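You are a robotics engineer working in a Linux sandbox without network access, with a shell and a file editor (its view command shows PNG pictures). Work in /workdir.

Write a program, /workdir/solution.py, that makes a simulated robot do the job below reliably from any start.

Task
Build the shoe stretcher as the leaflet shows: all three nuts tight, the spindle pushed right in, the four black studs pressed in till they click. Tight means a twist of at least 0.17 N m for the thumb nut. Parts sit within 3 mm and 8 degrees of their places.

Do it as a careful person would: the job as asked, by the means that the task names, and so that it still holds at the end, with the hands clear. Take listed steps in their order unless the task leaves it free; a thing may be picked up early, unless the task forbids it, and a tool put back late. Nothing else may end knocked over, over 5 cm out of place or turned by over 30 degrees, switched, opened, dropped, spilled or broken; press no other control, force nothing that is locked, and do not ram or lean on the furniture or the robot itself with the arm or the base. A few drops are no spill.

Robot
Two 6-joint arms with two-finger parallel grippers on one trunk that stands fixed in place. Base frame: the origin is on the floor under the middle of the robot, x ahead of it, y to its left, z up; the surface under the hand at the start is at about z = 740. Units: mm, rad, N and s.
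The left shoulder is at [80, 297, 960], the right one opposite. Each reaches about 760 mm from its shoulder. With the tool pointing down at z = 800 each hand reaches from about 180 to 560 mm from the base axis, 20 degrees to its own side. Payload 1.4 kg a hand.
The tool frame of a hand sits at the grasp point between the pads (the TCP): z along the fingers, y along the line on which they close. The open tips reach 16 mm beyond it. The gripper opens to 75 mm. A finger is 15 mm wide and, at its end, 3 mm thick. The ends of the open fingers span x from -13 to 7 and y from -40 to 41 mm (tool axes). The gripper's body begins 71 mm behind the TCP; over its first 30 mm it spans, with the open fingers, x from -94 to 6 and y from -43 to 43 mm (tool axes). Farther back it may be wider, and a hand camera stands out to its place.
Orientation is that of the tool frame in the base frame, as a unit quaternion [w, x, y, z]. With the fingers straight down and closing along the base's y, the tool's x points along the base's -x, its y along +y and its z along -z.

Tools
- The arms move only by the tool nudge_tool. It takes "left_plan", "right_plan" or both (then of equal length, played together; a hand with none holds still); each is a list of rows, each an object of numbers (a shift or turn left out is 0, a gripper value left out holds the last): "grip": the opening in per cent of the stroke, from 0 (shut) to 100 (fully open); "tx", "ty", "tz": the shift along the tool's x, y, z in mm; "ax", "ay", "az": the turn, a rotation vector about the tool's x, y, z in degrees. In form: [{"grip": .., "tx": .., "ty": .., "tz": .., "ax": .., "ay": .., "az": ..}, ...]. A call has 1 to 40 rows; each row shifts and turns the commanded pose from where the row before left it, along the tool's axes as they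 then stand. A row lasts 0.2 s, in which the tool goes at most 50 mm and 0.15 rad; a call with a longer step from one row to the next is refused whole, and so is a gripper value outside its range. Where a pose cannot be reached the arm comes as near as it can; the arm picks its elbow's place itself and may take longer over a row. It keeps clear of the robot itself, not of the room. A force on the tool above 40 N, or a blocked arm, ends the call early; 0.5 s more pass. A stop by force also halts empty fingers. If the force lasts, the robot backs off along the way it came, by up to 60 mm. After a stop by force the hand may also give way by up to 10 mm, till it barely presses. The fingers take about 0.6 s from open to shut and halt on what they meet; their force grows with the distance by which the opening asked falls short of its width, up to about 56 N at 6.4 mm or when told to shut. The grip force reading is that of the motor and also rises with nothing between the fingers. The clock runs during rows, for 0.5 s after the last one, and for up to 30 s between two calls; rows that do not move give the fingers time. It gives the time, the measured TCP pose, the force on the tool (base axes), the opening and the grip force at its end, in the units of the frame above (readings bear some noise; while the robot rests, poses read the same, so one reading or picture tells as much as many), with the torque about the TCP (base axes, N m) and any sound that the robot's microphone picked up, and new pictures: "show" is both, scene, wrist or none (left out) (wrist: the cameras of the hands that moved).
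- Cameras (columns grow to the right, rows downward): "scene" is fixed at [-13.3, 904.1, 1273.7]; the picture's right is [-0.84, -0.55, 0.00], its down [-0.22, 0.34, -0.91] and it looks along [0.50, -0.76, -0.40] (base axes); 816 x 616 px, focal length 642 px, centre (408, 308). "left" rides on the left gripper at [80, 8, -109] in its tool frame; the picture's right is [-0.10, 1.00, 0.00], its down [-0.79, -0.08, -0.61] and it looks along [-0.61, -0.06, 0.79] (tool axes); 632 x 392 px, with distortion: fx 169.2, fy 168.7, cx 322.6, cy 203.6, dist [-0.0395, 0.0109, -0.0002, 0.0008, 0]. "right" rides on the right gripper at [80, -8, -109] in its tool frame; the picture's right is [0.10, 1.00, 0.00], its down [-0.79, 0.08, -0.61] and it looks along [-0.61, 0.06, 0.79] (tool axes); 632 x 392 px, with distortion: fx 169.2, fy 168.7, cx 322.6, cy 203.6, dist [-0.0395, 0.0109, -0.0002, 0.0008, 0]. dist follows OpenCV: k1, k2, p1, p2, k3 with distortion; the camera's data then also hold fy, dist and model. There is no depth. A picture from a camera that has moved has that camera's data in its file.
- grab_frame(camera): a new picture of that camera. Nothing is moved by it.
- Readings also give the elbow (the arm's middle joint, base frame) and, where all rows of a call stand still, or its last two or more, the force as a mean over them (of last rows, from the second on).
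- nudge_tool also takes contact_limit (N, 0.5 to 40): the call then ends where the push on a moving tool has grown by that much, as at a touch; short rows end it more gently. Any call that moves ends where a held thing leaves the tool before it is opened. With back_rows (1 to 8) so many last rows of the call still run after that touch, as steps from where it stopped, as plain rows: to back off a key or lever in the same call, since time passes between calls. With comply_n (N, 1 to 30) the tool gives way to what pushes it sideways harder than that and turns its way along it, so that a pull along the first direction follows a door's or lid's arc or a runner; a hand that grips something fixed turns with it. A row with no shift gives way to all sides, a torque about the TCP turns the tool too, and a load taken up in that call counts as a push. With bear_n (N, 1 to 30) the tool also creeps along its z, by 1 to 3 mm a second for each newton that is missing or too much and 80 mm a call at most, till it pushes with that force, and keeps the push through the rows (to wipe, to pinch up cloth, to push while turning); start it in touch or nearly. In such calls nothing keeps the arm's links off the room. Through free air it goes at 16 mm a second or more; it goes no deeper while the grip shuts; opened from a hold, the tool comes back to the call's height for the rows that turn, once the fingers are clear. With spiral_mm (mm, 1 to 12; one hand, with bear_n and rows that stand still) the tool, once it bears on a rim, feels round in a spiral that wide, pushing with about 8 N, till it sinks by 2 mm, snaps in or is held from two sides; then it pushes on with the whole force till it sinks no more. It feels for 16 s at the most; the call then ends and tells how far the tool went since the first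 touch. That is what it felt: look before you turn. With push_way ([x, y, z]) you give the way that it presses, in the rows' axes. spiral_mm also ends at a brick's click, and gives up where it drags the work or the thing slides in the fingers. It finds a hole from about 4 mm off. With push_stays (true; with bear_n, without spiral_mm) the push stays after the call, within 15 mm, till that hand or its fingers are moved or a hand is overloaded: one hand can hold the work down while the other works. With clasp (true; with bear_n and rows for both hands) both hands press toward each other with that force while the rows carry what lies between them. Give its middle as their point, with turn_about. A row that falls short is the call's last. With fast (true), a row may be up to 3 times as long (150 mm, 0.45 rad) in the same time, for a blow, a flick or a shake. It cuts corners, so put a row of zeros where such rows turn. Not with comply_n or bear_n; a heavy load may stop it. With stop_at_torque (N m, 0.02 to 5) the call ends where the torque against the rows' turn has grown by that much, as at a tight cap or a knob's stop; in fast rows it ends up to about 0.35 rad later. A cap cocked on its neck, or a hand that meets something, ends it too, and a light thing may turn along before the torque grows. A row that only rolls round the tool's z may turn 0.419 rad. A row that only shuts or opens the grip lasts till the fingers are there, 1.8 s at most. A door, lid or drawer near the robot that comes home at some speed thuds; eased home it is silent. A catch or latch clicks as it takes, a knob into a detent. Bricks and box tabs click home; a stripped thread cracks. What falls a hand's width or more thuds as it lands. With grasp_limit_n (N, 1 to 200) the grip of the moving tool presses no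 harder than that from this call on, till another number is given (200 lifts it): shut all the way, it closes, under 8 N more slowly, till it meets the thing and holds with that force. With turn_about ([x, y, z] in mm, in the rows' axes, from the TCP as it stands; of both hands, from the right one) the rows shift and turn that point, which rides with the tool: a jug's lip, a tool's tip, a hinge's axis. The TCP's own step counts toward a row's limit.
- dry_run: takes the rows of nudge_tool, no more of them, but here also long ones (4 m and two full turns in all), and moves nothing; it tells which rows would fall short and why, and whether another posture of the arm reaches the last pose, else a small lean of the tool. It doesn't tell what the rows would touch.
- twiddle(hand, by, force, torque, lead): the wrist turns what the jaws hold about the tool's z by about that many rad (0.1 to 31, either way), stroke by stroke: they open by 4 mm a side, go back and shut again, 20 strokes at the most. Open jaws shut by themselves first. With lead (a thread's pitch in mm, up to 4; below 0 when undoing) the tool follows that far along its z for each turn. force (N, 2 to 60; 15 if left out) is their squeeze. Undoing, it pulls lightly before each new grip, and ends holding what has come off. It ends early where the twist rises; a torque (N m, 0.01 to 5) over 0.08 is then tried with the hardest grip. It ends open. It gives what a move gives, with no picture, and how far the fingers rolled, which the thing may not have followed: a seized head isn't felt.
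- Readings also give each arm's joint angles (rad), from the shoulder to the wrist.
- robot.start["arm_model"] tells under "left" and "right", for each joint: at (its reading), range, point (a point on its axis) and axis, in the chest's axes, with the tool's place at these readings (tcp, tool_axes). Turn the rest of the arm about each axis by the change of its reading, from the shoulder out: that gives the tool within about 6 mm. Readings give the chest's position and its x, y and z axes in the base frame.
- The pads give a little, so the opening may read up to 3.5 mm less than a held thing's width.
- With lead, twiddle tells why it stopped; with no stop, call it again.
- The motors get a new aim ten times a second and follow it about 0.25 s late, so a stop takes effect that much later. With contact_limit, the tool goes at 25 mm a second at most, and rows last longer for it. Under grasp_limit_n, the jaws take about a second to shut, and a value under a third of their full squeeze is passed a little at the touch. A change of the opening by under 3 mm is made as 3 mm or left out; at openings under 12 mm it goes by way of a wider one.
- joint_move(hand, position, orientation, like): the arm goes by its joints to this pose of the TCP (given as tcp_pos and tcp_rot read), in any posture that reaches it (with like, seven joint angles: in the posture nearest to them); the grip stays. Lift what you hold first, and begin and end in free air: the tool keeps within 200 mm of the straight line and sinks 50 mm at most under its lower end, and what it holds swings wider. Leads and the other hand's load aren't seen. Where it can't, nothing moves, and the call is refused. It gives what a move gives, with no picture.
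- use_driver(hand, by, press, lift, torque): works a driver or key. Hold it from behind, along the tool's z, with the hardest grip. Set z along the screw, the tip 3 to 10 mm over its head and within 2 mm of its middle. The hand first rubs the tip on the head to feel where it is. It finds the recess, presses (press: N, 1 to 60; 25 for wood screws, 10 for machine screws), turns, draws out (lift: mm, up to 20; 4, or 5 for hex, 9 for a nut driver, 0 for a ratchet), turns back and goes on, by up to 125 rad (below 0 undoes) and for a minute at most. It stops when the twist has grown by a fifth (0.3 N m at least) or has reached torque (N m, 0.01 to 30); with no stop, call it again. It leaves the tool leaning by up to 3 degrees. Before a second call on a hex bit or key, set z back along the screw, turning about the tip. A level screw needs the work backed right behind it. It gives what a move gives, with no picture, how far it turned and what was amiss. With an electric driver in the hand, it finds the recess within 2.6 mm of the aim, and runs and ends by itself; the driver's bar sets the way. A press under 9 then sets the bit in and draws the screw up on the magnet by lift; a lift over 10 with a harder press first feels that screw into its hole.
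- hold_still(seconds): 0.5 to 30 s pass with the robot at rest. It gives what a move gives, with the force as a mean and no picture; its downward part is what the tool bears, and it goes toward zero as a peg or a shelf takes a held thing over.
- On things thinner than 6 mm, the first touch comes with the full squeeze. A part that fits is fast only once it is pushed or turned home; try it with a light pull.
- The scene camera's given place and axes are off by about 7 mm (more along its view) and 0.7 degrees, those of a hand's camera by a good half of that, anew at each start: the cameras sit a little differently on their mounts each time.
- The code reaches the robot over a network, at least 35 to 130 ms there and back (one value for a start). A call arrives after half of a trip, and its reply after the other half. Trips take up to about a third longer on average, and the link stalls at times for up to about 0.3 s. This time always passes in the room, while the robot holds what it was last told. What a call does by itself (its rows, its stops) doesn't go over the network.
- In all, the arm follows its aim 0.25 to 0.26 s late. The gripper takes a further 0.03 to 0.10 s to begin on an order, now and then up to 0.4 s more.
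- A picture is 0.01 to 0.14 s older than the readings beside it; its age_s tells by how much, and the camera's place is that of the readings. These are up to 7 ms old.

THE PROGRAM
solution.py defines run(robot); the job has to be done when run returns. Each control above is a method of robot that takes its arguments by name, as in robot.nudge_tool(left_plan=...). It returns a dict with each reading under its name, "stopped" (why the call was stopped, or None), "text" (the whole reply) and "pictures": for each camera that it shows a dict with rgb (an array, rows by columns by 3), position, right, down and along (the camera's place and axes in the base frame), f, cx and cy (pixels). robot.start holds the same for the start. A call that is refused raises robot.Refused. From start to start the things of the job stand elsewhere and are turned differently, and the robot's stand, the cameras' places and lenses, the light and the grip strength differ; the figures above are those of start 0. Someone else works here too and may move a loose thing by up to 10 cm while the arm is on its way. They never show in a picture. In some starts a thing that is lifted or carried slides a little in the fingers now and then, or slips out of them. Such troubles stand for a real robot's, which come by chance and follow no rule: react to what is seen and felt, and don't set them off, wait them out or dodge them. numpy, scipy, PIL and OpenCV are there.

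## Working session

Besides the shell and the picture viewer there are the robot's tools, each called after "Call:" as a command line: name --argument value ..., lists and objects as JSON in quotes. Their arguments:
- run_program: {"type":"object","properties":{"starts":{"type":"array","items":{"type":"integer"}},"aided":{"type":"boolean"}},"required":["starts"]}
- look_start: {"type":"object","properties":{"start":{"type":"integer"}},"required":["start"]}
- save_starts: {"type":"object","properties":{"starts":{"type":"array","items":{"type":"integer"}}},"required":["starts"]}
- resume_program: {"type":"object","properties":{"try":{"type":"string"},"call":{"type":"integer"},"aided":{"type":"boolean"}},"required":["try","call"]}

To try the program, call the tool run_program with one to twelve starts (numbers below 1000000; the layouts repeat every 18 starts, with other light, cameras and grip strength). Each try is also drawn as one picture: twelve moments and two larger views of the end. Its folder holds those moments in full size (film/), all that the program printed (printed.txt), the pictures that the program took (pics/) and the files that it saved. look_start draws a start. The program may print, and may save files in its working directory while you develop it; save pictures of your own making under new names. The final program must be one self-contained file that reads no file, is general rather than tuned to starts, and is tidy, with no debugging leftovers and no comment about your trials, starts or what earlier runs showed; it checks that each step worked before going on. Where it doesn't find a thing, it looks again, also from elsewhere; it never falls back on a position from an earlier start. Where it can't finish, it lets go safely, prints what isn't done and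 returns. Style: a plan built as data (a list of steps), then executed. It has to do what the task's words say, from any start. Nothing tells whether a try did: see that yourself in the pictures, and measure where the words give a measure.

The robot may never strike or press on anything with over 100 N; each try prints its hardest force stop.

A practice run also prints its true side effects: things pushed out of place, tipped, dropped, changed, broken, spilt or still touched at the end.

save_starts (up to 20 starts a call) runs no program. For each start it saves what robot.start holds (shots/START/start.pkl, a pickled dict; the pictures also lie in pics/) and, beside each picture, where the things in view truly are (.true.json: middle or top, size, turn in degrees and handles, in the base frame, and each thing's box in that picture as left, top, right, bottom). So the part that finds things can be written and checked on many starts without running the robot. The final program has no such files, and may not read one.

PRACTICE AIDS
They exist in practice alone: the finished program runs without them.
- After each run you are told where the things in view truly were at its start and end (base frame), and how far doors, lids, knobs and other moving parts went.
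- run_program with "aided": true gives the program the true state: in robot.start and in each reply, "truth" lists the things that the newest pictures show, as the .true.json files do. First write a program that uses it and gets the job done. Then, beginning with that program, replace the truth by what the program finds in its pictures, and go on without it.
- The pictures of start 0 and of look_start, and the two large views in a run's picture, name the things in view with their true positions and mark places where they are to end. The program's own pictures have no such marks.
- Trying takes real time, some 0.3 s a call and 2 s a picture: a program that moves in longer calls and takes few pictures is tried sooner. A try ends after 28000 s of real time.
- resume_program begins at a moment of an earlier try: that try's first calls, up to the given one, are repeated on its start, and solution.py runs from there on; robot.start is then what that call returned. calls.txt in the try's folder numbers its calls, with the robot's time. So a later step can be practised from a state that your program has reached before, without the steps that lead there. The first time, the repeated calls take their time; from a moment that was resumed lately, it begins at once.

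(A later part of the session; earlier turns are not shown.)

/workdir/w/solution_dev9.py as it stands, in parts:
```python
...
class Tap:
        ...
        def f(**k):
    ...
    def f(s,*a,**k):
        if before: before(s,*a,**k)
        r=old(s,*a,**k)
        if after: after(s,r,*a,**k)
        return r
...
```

```bash
cd /workdir; cat dev/pic.py; sed -n 1,3p runs/031_start126/calls.txt | cut -c1-200; awk 'NR>165 && NR<260' runs/031_start126/calls.txt | cut -c1-60 | awk '{printf "%s %s %s | ", $1,$2,$3}'; ls runs/031_start126/pics | grep png | tr '\n' ' '
```

```text
# usage: pic.py run n1 n2 ... [-c x0,y0,x1,y1] [-s scale] [-w cols]
import sys,cv2,numpy as np; sys.path.insert(0,'/workdir/dev'); import lg
a=sys.argv[1:]; opt={'-c':'190,60,450,260','-s':'2.4','-w':'2'}
for k in list(opt):
    if k in a: i=a.index(k); opt[k]=a[i+1]; del a[i:i+2]
x0,y0,x1,y1=map(int,opt['-c'].split(',')); sc=float(opt['-s']); ims=[]; L=None
for n in a:
    if '_' in n: L={e[0]:e for e in lg.load(n) if e[3].get('pictures')}; continue
    e=L[min(L,key=lambda m:abs(m-int(n)))]
    im=cv2.imdecode(list(e[3]['pictures'].values())[0]['rgb'],-1)[y0:y1,x0:x1,::-1]
    im=cv2.resize(im,None,fx=sc,fy=sc,interpolation=cv2.INTER_CUBIC); cv2.putText(im,str(e[0]),(3,18),0,.6,(0,0,255),2); ims.append(im)
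w=min(int(opt['-w']),len(ims)); ims+=[ims[0]*0]*(-len(ims)%w)
cv2.imwrite('/workdir/w/a.jpg',np.vstack([np.hstack(ims[i:i+w]) for i in range(0,len(ims),w)]),[1,90])
1 3.1 s nudge_tool
2 5.3 s nudge_tool
3 5.3 s grab_frame
166 268.5 s | 167 271.0 s | 168 271.1 s | 169 274.6 s | 170 276.4 s | 171 276.4 s | 172 277.9 s | 173 277.9 s | 174 279.3 s | 175 282.6 s | 176 283.8 s | 177 283.9 s | 178 285.4 s | 179 289.6 s | 180 289.6 s | 181 291.6 s | 182 292.5 s | 183 293.9 s | 184 293.9 s | 185 297.0 s | 186 297.0 s | 187 298.6 s | 188 298.7 s | 189 300.2 s | 190 301.1 s | 191 302.3 s | 192 302.3 s | 193 303.5 s | 194 305.7 s | 195 305.8 s | 196 307.9 s | 197 307.9 s | 198 311.6 s | 199 315.1 s | 200 316.6 s | 201 316.7 s | 202 318.8 s | 203 319.8 s | 204 321.1 s | 205 322.0 s | 206 323.7 s | 207 323.8 s | 208 326.4 s | 209 327.8 s | 210 329.8 s | 211 331.5 s | 212 333.5 s | 213 334.8 s | 214 335.6 s | 215 336.9 s | 216 337.8 s | 217 340.9 s | 218 341.0 s | 219 343.4 s | 220 343.4 s | 221 345.2 s | 222 346.3 s | 223 347.5 s | 224 347.5 s | 225 348.9 s | 226 351.5 s | 227 351.5 s | 228 353.0 s | 229 353.1 s | 230 354.6 s | 231 355.7 s | 232 357.9 s | 233 359.0 s | 234 360.4 s | 235 361.1 s | 236 362.4 s | 237 363.7 s | 238 363.8 s | 239 365.8 s | 240 368.5 s | 241 368.6 s | 242 370.1 s | 243 370.1 s | 244 371.5 s | 245 372.9 s | 246 374.1 s | 247 374.1 s | 248 375.1 s | 249 379.6 s | 250 379.6 s | 251 381.9 s | 252 382.0 s | 253 383.4 s | 254 384.4 s | 255 385.7 s | 256 386.6 s | 257 388.4 s | 258 388.4 s | 259 391.1 s | 000_left.png 000_right.png 000_scene.png 004_left.png 007_left.png 009_left.png 013_right.png 016_right.png 018_right.png 023_left.png 025_left.png 030_left.png 033_left.png 038_left.png 043_right.png 046_right.png 050_right.png 055_right.png 059_right.png 062_right.png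 064_right.png 068_right.png 073_right.png 075_right.png 089_right.png 094_right.png 096_right.png 101_right.png 105_right.png 109_right.png 114_left.png 118_left.png 120_left.png 122_left.png 127_left.png 130_left.png 132_left.png 140_left.png 143_left.png 146_left.png 150_left.png 153_left.png 158_left.png 160_left.png 162_left.png 167_left.png 170_left.png 172_left.png 177_left.png 184_left.png 198_left.png 201_left.png 203_left.png 207_left.png 211_left.png 215_left.png 217_left.png 219_left.png 224_left.png 227_left.png 229_left.png 233_left.png 240_left.png 252_left.png 254_left.png 258_left.png 261_left.png 263_left.png 273_left.png 276_left.png 278_left.png 282_left.png 286_left.png 288_left.png 294_left.png 308_right.png 311_right.png 315_right.png 318_right.png 320_right.png 325_right.png 330_left.png 342_left.png 354_left.png 358_left.png 367_left.png 379_left.png 402_right.png 404_right.png 408_right.png 411_right.png 413_right.png 418_right.png 425_left.png 427_left.png 433_right.png 436_left.png 441_right.png 443_right.png 447_right.png 450_right.png 454_right.png 457_right.png 459_right.png 463_right.png 466_right.png 470_right.png 473_right.png 475_right.png 479_right.png 482_right.png 486_right.png 488_right.png 490_right.png 494_right.png 498_right.png 500_right.png 505_right.png 509_left.png 521_left.png 532_left.png 540_left.png 552_left.png 554_left.png 560_left.png 565_right.png 567_right.png 571_right.png 574_right.png 578_right.png 582_left.png 584_left.png 589_left.png 592_left.png 594_left.png 599_left.png 602_left.png 613_left.png 625_left.png 629_left.png 637_left.png 648_left.png 660_left.png 662_left.png 666_left.png 671_right.png 673_left.png 675_right.png 678_right.png 684_left.png 686_left.png 689_left.png 691_right.png 693_right.png 695_right.png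 697_right.png 699_right.png 702_right.png 705_left.png 709_right.png 711_right.png 715_right.png 719_right.png 721_right.png 729_right.png 731_right.png 735_right.png 738_right.png 740_right.png 748_right.png 750_right.png 754_right.png 757_right.png 760_right.png 768_right.png 770_right.png 774_right.png 777_right.png 779_right.png 
```

```bash
cd /workdir; cat > dev/pic2.py <<'E'
# usage: pic2.py run n... [-c] [-s] [-w]  (pictures from the run's pics folder)
import sys,cv2,glob,numpy as np
a=sys.argv[1:]; opt={'-c':'190,60,450,260','-s':'1.6','-w':'3'}
for k in list(opt):
    if k in a: i=a.index(k); opt[k]=a[i+1]; del a[i:i+2]
x0,y0,x1,y1=map(int,opt['-c'].split(',')); sc=float(opt['-s']); ims=[]
for n in a:
    if '_' in n: F={int(f.split('/')[-1].split('_')[0]):f for f in glob.glob(f'/workdir/runs/{n}/pics/*.png') if 'scene' not in f}; continue
    k=min(F,key=lambda m:abs(m-int(n))); im=cv2.resize(cv2.imread(F[k])[y0:y1,x0:x1],None,fx=sc,fy=sc,interpolation=cv2.INTER_CUBIC)
    cv2.putText(im,str(k),(3,18),0,.6,(0,0,255),2); ims.append(im)
w=min(int(opt['-w']),len(ims)); ims+=[ims[0]*0]*(-len(ims)%w)
cv2.imwrite('/workdir/w/a.jpg',np.vstack([np.hstack(ims[i:i+w]) for i in range(0,len(ims),w)]),[1,88])
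E
python dev/pic2.py 031_start126 215 217 219 224 227 229 233 240 252 254 278 282 -c 220,90,420,260 -s 1.6 -w 4
```

```text
(no output)
```

View /workdir/w/a.jpg

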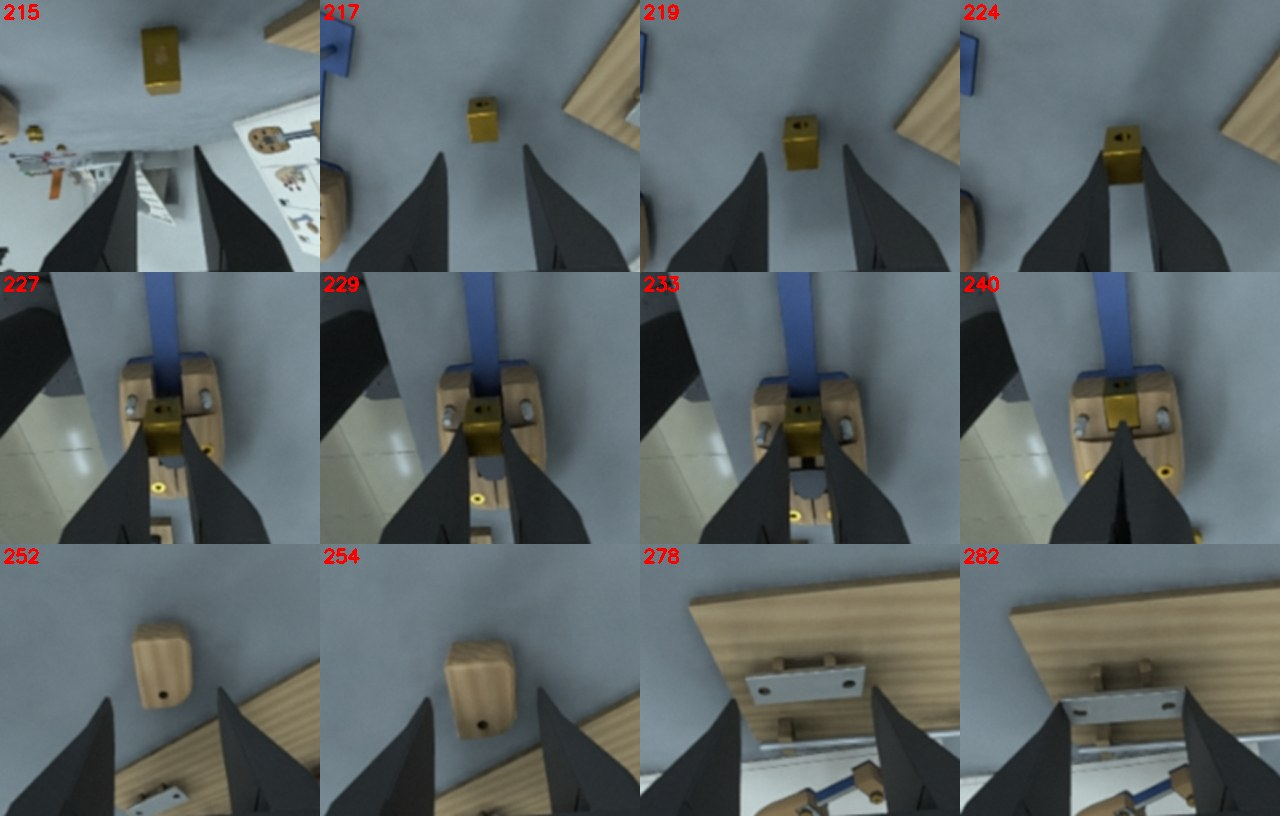

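```bash
cd /workdir; python dev/pic2.py 031_start126 240 258 263 286 288 294 325 330 -c 250,40,400,200 -s 2.1 -w 4
```

```text
(no output)
```

View /workdir/w/a.jpg

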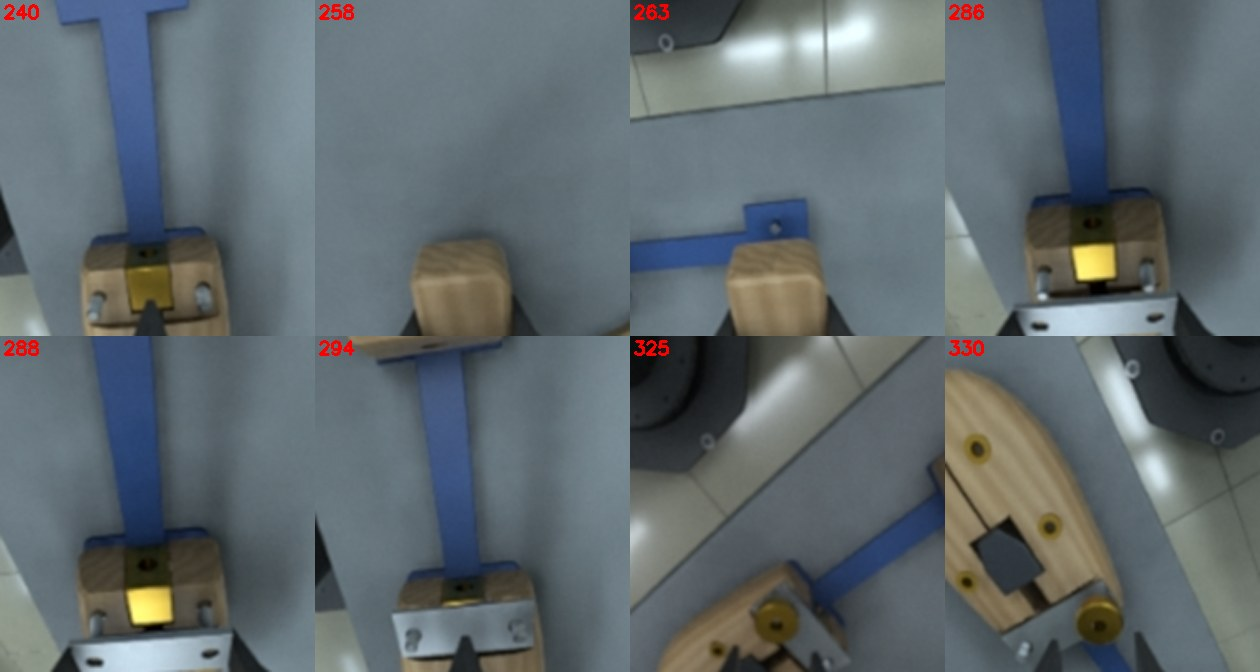

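```bash
cd /workdir; export OMP_NUM_THREADS=1 OPENBLAS_NUM_THREADS=1; grep -n "push the spindle in 0" -A26 runs/030_start80/trace.txt | cut -c1-190; grep -h "spindle" runs/027_start44/trace.txt runs/028_start62/trace.txt runs/029_start2{042,060,078}/trace.txt | grep -i "first\|route\|take\|grasp" | cut -c1-170 | head; ls runs/030_start80/ck
```

```text
322:=== #563 t1056 cpu133 push the spindle in 0
323-#563 plan spindle [701. 309. 764.] y-115 left [700. 326. 772.] z[ 0.6 -0.3 -0.7] yaw65 skew0 w8 o32
324-#567  look l board:T0.78 spindle:T0.52
325-#569  look l spindle:F0.41
326-#571  grasped spindle F[ 0. -0. -0.] Mz0.00 w6.7 lag[-0.1 -0.4 -2. ] off [ 0.4  0.4 -0.9]
327-#572     F[ 5.  2. -2.] Mz-0.01 w6.7 lag[ 3.9  0.6 11.8] off [-171.9  294.2   11.8] yaw65
328-#573  look l spindle:T0.51 (dz0 tilt1/7)
329-#577  look r frame:T0.71
330-#578     F[ 1.  0. -0.] Mz-0.01 w6.7 lag[ 1.3 -0.5  0.5] off [-196.5   -1.4   -0.5] yaw91
331-#579  look l frame:N0.71 spindle:T0.59 (dz-0 tilt-0/36)
332-#580     F[ 1.  1. -1.] Mz0.00 w6.7 lag[-0.3  0.3  0.2] off [-171.7   -0.1   -0.5] yaw92
333-#581  look r frame:T0.70
334-#582     F[-1.  0.  0.] Mz-0.01 w6.7 lag[ 0.2 -0.1  0.3] off [-89.1  -0.4  -0.5] yaw92
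335-#583  look r frame:T0.70
336-#585 plan spindle [403. 218. 758.] y-88 left [399. 322. 763.] z[ 0.  0. -1.] yaw-88 skew0 w24 o48
337-#589  look l frame:T0.62 spindle:T0.82
338-#591  look l spindle:T0.85
339-#593  grasped spindle F[0. 0. 1.] Mz-0.02 w24.3 lag[ 0.4  0.1 -1.3] off [ 1.  -1.7  0.7]
340-#594  look l frame:N0.85 spindle:T0.78 (dz1 tilt1/39)
341-#596  look r frame:T0.71
342-#597     F[-1.  1. -2.] Mz-0.06 w24.3 lag[ 0.4 -2.1 -2.1] off [-48.4  -0.8   0.7] yaw-89
343-#598  look r frame:T0.71
344-#599     F[-3.  3.  0.] Mz-0.18 w24.3 lag[-0.9 -2.1 -1.7] off [-6.2  0.2  0.3] yaw-89
345-#600  look r frame:T0.73
346-#601     F[0. 3. 2.] Mz0.01 w24.3 lag[  5.  -16.9  -1.7] off [2.2 0.2 2.1] yaw-89
347-#602     F[ 1. -0.  1.] Mz0.02 w24.3 lag[ 1.8 -5.6 -0.8] off [1.4 0.1 1.7] yaw-89
348-#603  look r frame:T0.73
0000.pkl
0014.pkl
0063.pkl
0090.pkl
0138.pkl
0188.pkl
0224.pkl
0264.pkl
0293.pkl
0367.pkl
0421.pkl
0479.pkl
0563.pkl
0606.pkl
0626.pkl
0645.pkl
0664.pkl
```

```bash
cd /workdir; python dev/pic2.py 031_start134 4 7 9999 -c 0,0,632,392 -s 1 -w 2; tail -5 runs/031_start134/calls.txt; cat w/layouts.txt | head -30 | cut -c1-220
```

```text
608 1331.0 s joint_move
609 1356.5 s nudge_tool
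610 1357.3 s nudge_tool
611 1358.0 s joint_move
612 1363.2 s nudge_tool
start 0
    stretcher frame [473.0, 122.0, 766.0] [216.0, 61.0, 51.0] -100.0 0 [740.0, 791.0]
    left toe block [648.0, -169.0, 758.0] [132.0, 41.0, 37.0] -105.0 0 [740.0, 777.0]
    right toe block [549.0, -120.0, 758.0] [132.0, 41.0, 37.0] -106.0 0 [740.0, 777.0]
    brass bearing [715.0, 503.0, 755.0] [22.0, 20.0, 30.0] -21.0 0 [740.0, 770.0]
    wedge [409.0, 319.0, 760.0] [27.0, 24.0, 40.0] 163.0 0 [740.0, 780.0]
    heel block [481.0, 387.0, 757.0] [36.0, 50.0, 34.0] -124.0 0 [740.0, 774.0]
    link plate [592.0, 283.0, 760.0] [24.0, 64.0, 4.0] -3.0 0 [758.0, 762.0]
    spindle [658.0, 359.0, 764.0] [240.0, 26.0, 26.0] -93.0 9 [749.0, 779.0]
    pressure stud [334.0, -91.0, 758.0] [16.0, 16.0, 20.0] -90.0 0 [748.0, 768.0]
    pressure stud [334.0, -127.0, 758.0] [16.0, 16.0, 20.0] -90.0 0 [748.0, 768.0]
    pressure stud [334.0, -163.0, 758.0] [16.0, 16.0, 20.0] -90.0 0 [748.0, 768.0]
    pressure stud [333.0, -199.0, 758.0] [16.0, 16.0, 20.0] -90.0 0 [748.0, 768.0]
    thumb nut [424.0, -143.0, 747.0] [23.0, 23.0, 14.0] 97.0 0 [740.0, 754.0]
    thumb nut [421.0, -74.0, 747.0] [23.0, 23.0, 14.0] 131.0 0 [740.0, 754.0]
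    thumb nut [477.0, -318.0, 747.0] [23.0, 23.0, 14.0] -124.0 0 [740.0, 754.0]
    black plug [362.0, -498.0, 746.0] [12.0, 12.0, 52.0] -90.0 90 [740.0, 752.0]
start 1
    stretcher frame [328.0, 138.0, 766.0] [216.0, 61.0, 51.0] -178.0 0 [740.0, 791.0]
    left toe block [563.0, -359.0, 758.0] [132.0, 41.0, 37.0] -82.0 0 [740.0, 777.0]
    right toe block [448.0, -304.0, 758.0] [132.0, 41.0, 37.0] -87.0 0 [740.0, 777.0]
    brass bearing [370.0, 43.0, 755.0] [22.0, 20.0, 30.0] -62.0 0 [740.0, 770.0]
    wedge [283.0, 206.0, 760.0] [27.0, 24.0, 40.0] 104.0 0 [740.0, 780.0]
    heel block [458.0, -39.0, 757.0] [36.0, 50.0, 34.0] -155.0 0 [740.0, 774.0]
    link plate [528.0, 137.0, 760.0] [24.0, 64.0, 4.0] 8.0 0 [758.0, 762.0]
    spindle [577.0, 224.0, 764.0] [240.0, 26.0, 26.0] -82.0 9 [749.0, 779.0]
    pressure stud [237.0, -305.0, 758.0] [16.0, 16.0, 20.0] -85.0 0 [748.0, 768.0]
    pressure stud [241.0, -340.0, 758.0] [16.0, 16.0, 20.0] -85.0 0 [748.0, 768.0]
    pressure stud [244.0, -376.0, 758.0] [16.0, 16.0, 20.0] -85.0 0 [748.0, 768.0]
    pressure stud [247.0, -412.0, 758.0] [16.0, 16.0, 20.0] -85.0 0 [748.0, 768.0]
```

View /workdir/w/a.jpg

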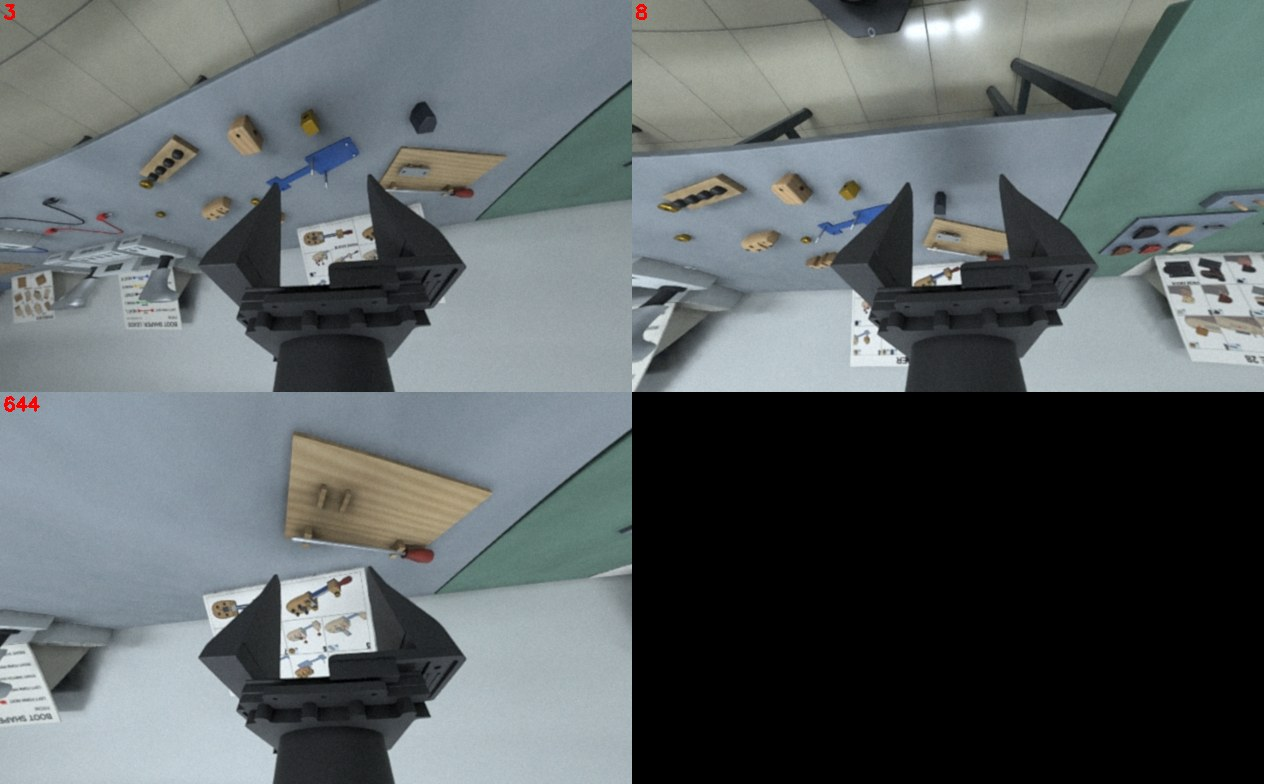

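```bash
cd /workdir; wc -l src/*.py; cat src/p9_build.py
```

```text
     6 src/build.py
   100 src/exp.py
   178 src/hook.py
    21 src/lab.py
    88 src/lab2.py
   111 src/p0_head.py
   276 src/p1_shapes.py
    48 src/p2_arm.py
   325 src/p3_see.py
   368 src/p4_world.py
    64 src/p5_site.py
   270 src/p6_plan.py
   160 src/p7_hand.py
   387 src/p8_job.py
   399 src/p9_build.py
    12 src/surv.py
  2813 total


# ---------------------------------------------------------------- building

@dataclass
class Seat:
    """A part's place in the frame's axes, and heights above it: where the part first meets the work, where the
    fingers let go, and where it then rests. The seat moves with the toe blocks named as its guides. A pocket has
    a corner, given as a direction, into which the part is slid. A part that is hidden in its seat is tapped down;
    one that clicks is pressed until it does."""
    kind: str
    place: np.ndarray
    entry: float
    release: float = 0.0
    rest: float = 0.0
    pivot: tuple = (0, 0, 0)
    guides: tuple = ()
    corner: tuple = None
    tapped: bool = False
    clicks: bool = False
    way_out: tuple = (0, 0, 1)


TOE_PLACES = {"left toe": shift(80, 22, 4), "right toe": shift(80, -22, 4)}
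PECKS = [(r * np.cos(2.4 * k), r * np.sin(2.4 * k), 0.8 * r * np.sin(1.7 * k)) for k in range(25) for r in [0.35 * k ** 0.5]]
BORE_PECKS = (0, 0, 2.5, -2.5, 5, -5, 1.2, -1.2)
PRESSES = [(0, 0, -newtons) for newtons in (19, 25, 30)]
RUBS = [(x, y, -4) for x, y in ((2.5, 0), (-2.5, 0), (0, 2.5), (0, -2.5), (0, 0))]
FINGERTIP, NUT_GRIP, NUT_OPENING, NUT_PRESS = 16, 20.5, 32, -16 * Z
TIGHT, SLIPPING, SPINDLE_PUSH = 0.31, 0.23, 4


class Builder(Bench):
    """The operations that put the stretcher together."""

    def spot(self, seat):
        frame, place = self.frame(), seat.place.copy()
        guided = [t.local @ inverse(TOE_PLACES[t.kind]) @ place for t in frame.riders() if t.kind in seat.guides]
        place[:2, 3] = np.mean(guided or [place], axis=0)[:2, 3]
        return frame.pose() @ place

    def offset(self, thing, seat):
        """How far a thing's pivot is from where it is to end, in the frame's axes."""
        return carry(inverse(self.spot(seat)), carry(thing.pose(), seat.pivot)) - seat.pivot

    def homes(self):
        yield from super().homes()
        if self.seat and self.world.named("frame"):
            seat = self.seat
            heights = np.arange(seat.rest, seat.entry + 2, max(3, seat.entry / 18))
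            yield seat.kind, self.frame(), [self.spot(seat) @ shift(*np.multiply(seat.way_out, h)) for h in heights]

    def occupant(self, seat):
        self.seat = seat
        self.complete()
        return next((t for t in self.frame().riders() if t.kind == seat.kind and norm(self.offset(t, seat)[1:2]) < 5
                     and (t.kind == "spindle" or norm(self.offset(t, seat)[:2]) < 5)), None)

    def sight(self, hand, *things):
        """Sees how the frame and the hand's load now lie."""
        frame = self.frame()
        seen = hand.look(frame, *filter(None, [*things, hand.load]))
        if seen[0] is False and frame.score < 0.35:
            self.world.lose(frame)
            raise Trouble("the frame has been moved")

    def bring_to(self, seat, stations):
        """Gives the hand that holds a part for this seat, and the turn of the part that it is to keep."""
        twins = SHAPES[seat.kind].twins()
        hand, goal = self.bring(lambda: self.nearest(seat.kind, self.spot(seat)[:3, 3]),
                                lambda: [[self.spot(seat) @ T @ twin for T in stations] for twin in twins])
        return hand, min(twins, key=lambda twin: gap_between(self.spot(seat) @ twin, goal[0])[1])

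    def press(self, hand, seat, tool, forces):
        """Pushes at a tool pose with these forces, given in the frame's axes, or until a click; then eases off
        without pulling. Gives how far above the pose the tool has got."""
        for force in forces:
            hand.go([tool], 5, force=self.spot(seat)[:3, :3] @ force)
            if seat.clicks and self.world.clicked:
                break
        height = hand.pose()[2, 3] - tool[2, 3]
        hand.go([shift(z=min(height, 0)) @ tool], 10, force=-2 * Z)
        return height

    def insert(self, seat):
        """Lowers a part onto its seat. Where it lands on a rim, it is raised and tried again."""
        hand, twin = self.bring_to(seat, [shift(z=seat.release), shift(z=seat.entry)])
        thing, drift, height = hand.load, np.zeros(3), seat.entry
        lowest = seat.release - (1 if seat.release > seat.rest else 5)

        def tool(height, aside=shift()):
            return self.spot(seat) @ shift(*height * Z - drift) @ aside @ twin @ inverse(thing.local)

        def go(pace, *tools, force=(0, 0, 0)):
            if not hand.go(tools, pace, force=self.spot(seat)[:3, :3] @ force):
                raise Trouble(f"the hand cannot follow with the {seat.kind}")
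            return self.offset(thing, seat)

        def look():
            self.frame().unsettle(self.frame().play(1, 1.5))
            self.sight(hand)
            return self.offset(thing, seat)[2]

        self.move(hand, tool(height + 16))
        self.sight(hand)
        go(4, tool(height + 6))
        self.sight(hand)
        drift += 0.75 * (self.offset(thing, seat) - (height + 6) * Z)
        for attempt, (x, y, yaw) in enumerate(PECKS):
            aim, aside = height - 7, shift(x, y) @ spin(Z, yaw, seat.pivot)
            if attempt % 6 == 5:
                go(5, tool(height + 8))
                hand.reset_aim()
                self.sight(hand)
            if seat.corner and height > seat.entry - 3:
                way = unit(seat.corner) * (1, (-1) ** attempt, 1)
                lean, square = spin(np.cross(Z, way), 7), spin(Z, yaw)
                back = shift(*-4.5 * way) @ lean @ square
                go(4, tool(height + 8), tool(height + 6, back), tool(height - 3, back))
                go(3, tool(height - 2, lean @ square), tool(height - 4, square), force=2.2 * way - Z)
                go(4, tool(aim))
                height = look()
            else:
                *landed, height = go(5, *[tool(height + 8), tool(height + 5, aside)][:2 * attempt], tool(aim, aside))
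                drift[:2] += 0.3 * (np.array(landed) - (x, y)) * (height > aim + 4.5)
            if seat.clicks:
                if height < seat.entry - 1.8:
                    self.press(hand, seat, tool(1, aside), PRESSES[:2])
                    if self.world.clicked or (look() < 2.5 and norm(self.offset(thing, seat)[:2]) < 2):
                        return hand, twin
                height = seat.entry
                continue
            while height < max(aim + 4.5, seat.release + 2.5) and aim > lowest:
                aim = max(min(height - 16, aim - 4), lowest)
                height = go(5, tool(aim))[2]
            if height < seat.release + 2.5:
                return hand, twin
        raise Trouble(f"the {seat.kind} did not go in")

    def leave(self, hand, seat, twin):
        """Lets go of a part in its seat; True if it is seen to be right down."""
        thing, frame = hand.load, self.frame()
        self.let_go(hand, 8)
        thing.place(self.spot(seat) @ shift(z=seat.rest) @ twin, scatter(0.7, 0.7), frame)
        frame.unsettle(frame.play(1, 1))
        if seat.tapped:
            return seat.clicks and self.world.clicked
        self.sight(hand)
        poses = [self.spot(seat) @ shift(z=height) @ twin for height in np.arange(seat.rest, seat.entry + 2, 3)]
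        if not self.world.choose(hand, hand.view, thing, poses, scatter(1, 0.6)):
            self.world.lose(thing)
            raise Trouble(f"the {seat.kind} is not on its seat")
        return self.offset(thing, seat)[2] < seat.rest + 2

    def tap(self, seat):
        """Presses on a part in its seat with the closed fingertips; True if it is then right down."""
        thing = self.occupant(seat)
        top, terrain = thing.shape.vertices[:, 2].max() + FINGERTIP, self.terrain(thing)

        def tool(yaw, height):
            return tool_pose(carry(self.spot(seat), Z * (top + height)), yaw)

        def cost(hand, yaw):
            reach = reach_cost(hand, np.array([tool(yaw, -15), tool(yaw, 30)])).max()
            turn = gap_between(hand.pose(), tool(yaw, 0))[1] / 90
            return reach + turn + min(terrain.cost(0, tool(yaw, 1), 0), 5) + hand.parked + self.whim(1)[0]

        hand, yaw = min(itertools.product(self.hands, range(0, 360, 15)), key=lambda option: cost(*option))
        self.move(hand, tool(yaw, self.offset(thing, seat)[2] + 14), 0)
        self.sight(hand)
        hand.ease(tool(yaw, seat.rest - 9), 4)
        height = carry(inverse(self.spot(seat)), hand.pose()[:3, 3])[2] - top
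        if height > -5.5:
            height += self.press(hand, seat, tool(yaw, height), PRESSES if seat.clicks else RUBS)
        hand.go([tool(yaw, height + 3), tool(yaw, height + 30)], 10)
        self.frame().unsettle(self.frame().play(1, 2))
        if height < -5.5:
            self.world.lose(thing)
            raise Trouble(f"the {seat.kind} is not on its seat")
        down = height < seat.rest + (4 if seat.corner else 2.3)
        thing.local = shift(z=(not down) * (height - self.offset(thing, seat)[2])) @ thing.local
        return self.world.clicked if seat.clicks else down

    def fit(self, seat):
        """Puts a part on its seat. One that is there but cannot be pressed down is taken off and put on anew."""
        self.world.clicked &= self.setbacks > 0
        thing = self.occupant(seat)
        if not self.frame().riders() and not self.at_site():
            self.lay_frame()
        elif self.overhangs() or not (self.setbacks % 2 or seat.clicks):
            self.straighten()
        if thing and (seat.clicks and self.world.clicked or self.tap(seat)):
            return
        if thing:
            thing.place(thing.pose(), scatter(1, 1))
        hand, twin = self.insert(seat)
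        if not self.leave(hand, seat, twin) and not self.tap(seat):
            raise Trouble(f"the {seat.kind} did not go right down")

    def stroke_for(self, seat):
        """The hand that can turn a nut farthest at one go, and the tool's yaws along that stroke."""
        centre, options = carry(self.spot(seat), Z * NUT_GRIP), []
        for hand, span in itertools.product(self.hands, (200, 160, 120, 80)):
            for middle in (0, 60, -60):
                yaws = hand.bearing(centre) + middle + np.linspace(span / 2, -span / 2, span // 20 + 1)
                cost = reach_cost(hand, np.array([tool_pose(centre + Z * z, yaw) for yaw in yaws for z in (-15, 30)]))
                gap = platform_gap(np.array([hand.reading_for(tool_pose(centre, yaw), NUT_PRESS) for yaw in yaws])).min()
                cost = cost.mean() - span / 40 + 0.5 * hand.parked + max(15 - gap, 0) / 4 + 2 * self.whim(1)[0]
                options.append((cost, len(options), hand, yaws))
        cost, _, hand, yaws = min(options)
        if np.isinf(cost):
            raise Trouble("a nut is out of reach")
        return hand, yaws

    def tighten(self, seat):
        """Spins a nut down stroke by stroke, and tightens it while pressing the frame onto the table."""
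        self.fit(seat)
        nut, (hand, yaws) = self.occupant(seat), self.stroke_for(seat)

        def tool(yaw, lower=0.0):
            return tool_pose(carry(self.spot(seat), Z * (height + NUT_GRIP - lower)), yaw)

        height = self.offset(nut, seat)[2]
        self.move(hand, tool(yaws[0], -25), NUT_OPENING)
        for _ in range(round(7 * 360 / np.ptp(yaws))):
            hand.reset_aim()
            self.frame().unsettle(self.frame().play(1.5, 1.5))
            nut.unsettle(scatter(0.1, (0.1, 0.1, 0.3)))
            self.sight(hand, nut)
            if self.overhangs():
                raise Trouble("the frame has turned over the table's edge")
            height = max(self.offset(nut, seat)[2], 0)
            hand.go([tool(yaws[0])], 6)
            free_strokes = int((height - 0.7) * 360 / np.ptp(yaws))
            for _ in range(np.clip(free_strokes, 1, 4)):
                if free_strokes > 0:
                    hand.drive([hand.aim] + [hand.reading_for(tool(yaw, 1.5)) for yaw in yaws[1:]], 60, 0, fast=True)
                elif self.bear_and_turn(hand, tool, yaws):
                    return self.let_go(hand, 10)
                if abs(hand.opening + 1 - PINCHES["nut"][0].width) > 4:
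                    raise Trouble("the fingers are not round the nut")
                if free_strokes < 1:
                    hand.grip(NUT_OPENING)
                sunk = min(np.ptp(yaws) / 360, height)
                nut.local, height = shift(z=-sunk) @ nut.local, height - sunk
                way_back = [hand.reading_for(tool(yaw, -1)) for yaw in yaws[-2::-1]]
                hand.drive([hand.aim, *way_back], 60, NUT_OPENING, fast=True)
        raise Trouble("a nut did not get tight")

    @staticmethod
    def bear_and_turn(hand, tool, yaws):
        """One stroke under pressure, in small steps once it meets resistance; True if the nut is tight."""
        def turn(pace, *yaws, **options):
            if not hand.go([tool(yaw, 1) for yaw in yaws], pace, force=NUT_PRESS, **options) and not hand.stopped:
                raise Trouble("the hand cannot follow the nut round")

        hand.drive([hand.aim, hand.reading_for(tool(yaws[0], 1), NUT_PRESS)], 8, 0)
        turn(30, *yaws[1:], stop_at_torque=0.1)
        yaw, twists = (yaw_of(hand.pose() @ DOWN) - yaws.mean() + 180) % 360 - 180 + yaws.mean(), [0, 0, hand.torque[2]]
        if yaw > yaws[-1] + 5:
            turn(8, yaw)
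        while not (tight := twists[-1] >= TIGHT or min(twists[-3:]) >= SLIPPING) and yaw > yaws[-1] + 5:
            yaw = max(yaw - (16 if twists[-1] < 0.12 else 8), yaws[-1])
            turn(20, yaw)
            twists.append(hand.torque[2])
        hand.drive([hand.reading_for(tool(yaw + 2.5, 1), NUT_PRESS), hand.reading_for(tool(yaw + 2.5))], 8)
        return tight

    def watcher(self, hand):
        """Takes the free hand to where it sees the frame's toe end, and gives it."""
        for other, T in self.viewpoints(carry(self.frame().pose(), (150, 0, 0)), 1):
            other.travel(T, self.terrain(), 75)
            return other
        return hand

    def watch(self, watcher):
        """Follows the frame, which the work may have pushed about."""
        frame = self.frame()
        frame.unsettle(frame.play(1, 4))
        if watcher.look(frame) == [False]:
            self.world.track(watcher, watcher.view, frame, (20, 40))

    def feed(self, hand, watcher, seat, twin, depths):
        """Pushes the spindle along its bore to these distances from home. Where it catches and pushes the frame
        away, its tip is swept up and down a little aside. True if it got to all of them."""
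        spindle, side = hand.load, 0

        def push(*stations):
            hand.go([self.spot(seat) @ shift(depth, side, up) @ twin @ inverse(spindle.local) for depth, up in stations], 8)
            self.watch(watcher)
            return self.offset(spindle, seat)[0]

        for depth in depths:
            for attempt, side in enumerate(np.add(side, BORE_PECKS)):
                sweep = [(depth - 20, 0), (depth - 5, -2), (depth - 4, 7), (depth - 2, -7), (depth - 1, 4)]
                if push(*sweep * (attempt > 0), (depth, 0)) > depth - 6.5:
                    break
            else:
                push((depth - 25, 0))
                return False
        return True

    def push_spindle(self, seat):
        """Feeds the spindle through the heel by its rod, then pushes it home by its handle."""
        if not self.occupant(seat):
            if not self.setbacks % 2:
                self.straighten((20, 7))
            hand, twin = self.bring_to(seat, [shift(-196), shift(-89)])
            spindle = hand.load
            self.move(hand, self.spot(seat) @ shift(-196, 0, 20) @ twin @ inverse(spindle.local))
            watcher = self.watcher(hand)
            self.watch(watcher)
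            hand.go([self.spot(seat) @ shift(-196, 0, up) @ twin @ inverse(spindle.local) for up in (12, 0)], 5)
            self.sight(hand)
            if not self.feed(hand, watcher, seat, twin, (-172, -89)) and self.offset(spindle, seat)[0] < -176:
                raise Trouble("the spindle did not go into the heel block")
            self.let_go(hand, 20)
            spindle.place(spindle.pose(), scatter(1, 1), self.frame())
        spindle = self.occupant(seat)
        spindle.local = spindle.shape.alike(spindle.local, np.eye(4))
        hand = self.seize(spindle, self.spot(seat))
        hand.look(self.frame(), spindle)
        watcher = self.watcher(hand)
        self.watch(watcher)
        depths = [depth for depth in (-46, -4) if depth > self.offset(spindle, seat)[0]]
        if self.feed(hand, watcher, seat, np.eye(4), depths):
            home, way = self.spot(seat) @ inverse(spindle.local), self.spot(seat)[:3, 0]
            hand.go([shift(z=up) @ home for up in (0, 4, -4, 2, 0)], 3, force=SPINDLE_PUSH * way)
            hand.go([hand.pose()], 6, force=way)
            self.watch(watcher)
        self.let_go(hand, 14)
        depth = min(self.offset(spindle, seat)[0], 0)
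        spindle.place(self.spot(seat) @ shift(depth), scatter(0.5, (2, 0.5, 0.5)), self.frame())
        self.frame().unsettle(self.frame().play(2, 5))
        self.sight(hand, spindle)
        if self.offset(spindle, seat)[0] < -1.5:
            raise Trouble("the spindle is not right in")


# ---------------------------------------------------------------- the plan

TOES = {"right toe": -1, "left toe": 1}


def toe_seat(kind, side):
    return Seat(kind, TOE_PLACES[kind], 47, pivot=(TOE_HOLE[0], side * TOE_HOLE[1], 0))


def pocket_seat(kind, x, entry, release, corner):
    return Seat(kind, shift(x, 0, 4), entry, release, guides=tuple(TOES), corner=corner, tapped=True)


def nut_seat(x, y, z):
    return Seat("nut", shift(x, y, z), 12, 6, 6)


def stud_seat(toe, side, x, y, z):
    return Seat("stud", TOE_PLACES[toe] @ shift(x, side * y, z - 6), 6, 1.5, guides=(toe,), tapped=True, clicks=True)


PLAN = [
    ("look over the table", Builder.survey),
    ("lay the frame", Builder.lay_frame),
    *((f"fit the {toe} block", Builder.fit, toe_seat(toe, side)) for toe, side in TOES.items()),
    ("fit the wedge", Builder.fit, pocket_seat("wedge", 71, 36, 10, (-1, 1, 0))),
    ("fit the bearing", Builder.fit, pocket_seat("bearing", 27.3, 31, 13, (1, 2, 0))),
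    ("fit the heel block", Builder.fit, Seat("heel", shift(-92.1, 0, 4), 46, pivot=(2.1, 13.5, 0))),
    ("fit the link plate", Builder.fit, Seat("link", shift(27, 0, 35), 16, 10, tapped=True)),
    ("tighten the right nut", Builder.tighten, nut_seat(27, -24, 39)),
    ("tighten the left nut", Builder.tighten, nut_seat(27, 24, 39)),
    ("tighten the heel nut", Builder.tighten, nut_seat(-90, 13.5, 38)),
    ("push the spindle in", Builder.push_spindle, Seat("spindle", shift(-47, 0, 18.3), 170, way_out=(-1, 0, 0))),
    *((f"press the {row} stud into the {toe} block", Builder.fit, stud_seat(toe, side, *socket))
      for row, socket in zip(("rear", "front"), TOE_SOCKETS) for toe, side in TOES.items()),
]
ATTEMPTS = 8


def carry_out(builder, name, operation, *details):
    """Does one step, beginning it again after each setback. True when it is done."""
    for builder.setbacks in range(ATTEMPTS):
        try:
            if builder.setbacks:
                builder.recover()
            operation(builder, *details)
            print(f"Done: {name}.")
            return True
        except Exception as trouble:
            print(f"Setback ({name}): {trouble}.")
    return False


def run(robot):
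    builder = Builder(robot)
    for number, step in enumerate(PLAN):
        if not carry_out(builder, *step):
            print("Not done:", "; ".join(name for name, *_ in PLAN[number:]))
            break
    builder.withdraw()
```

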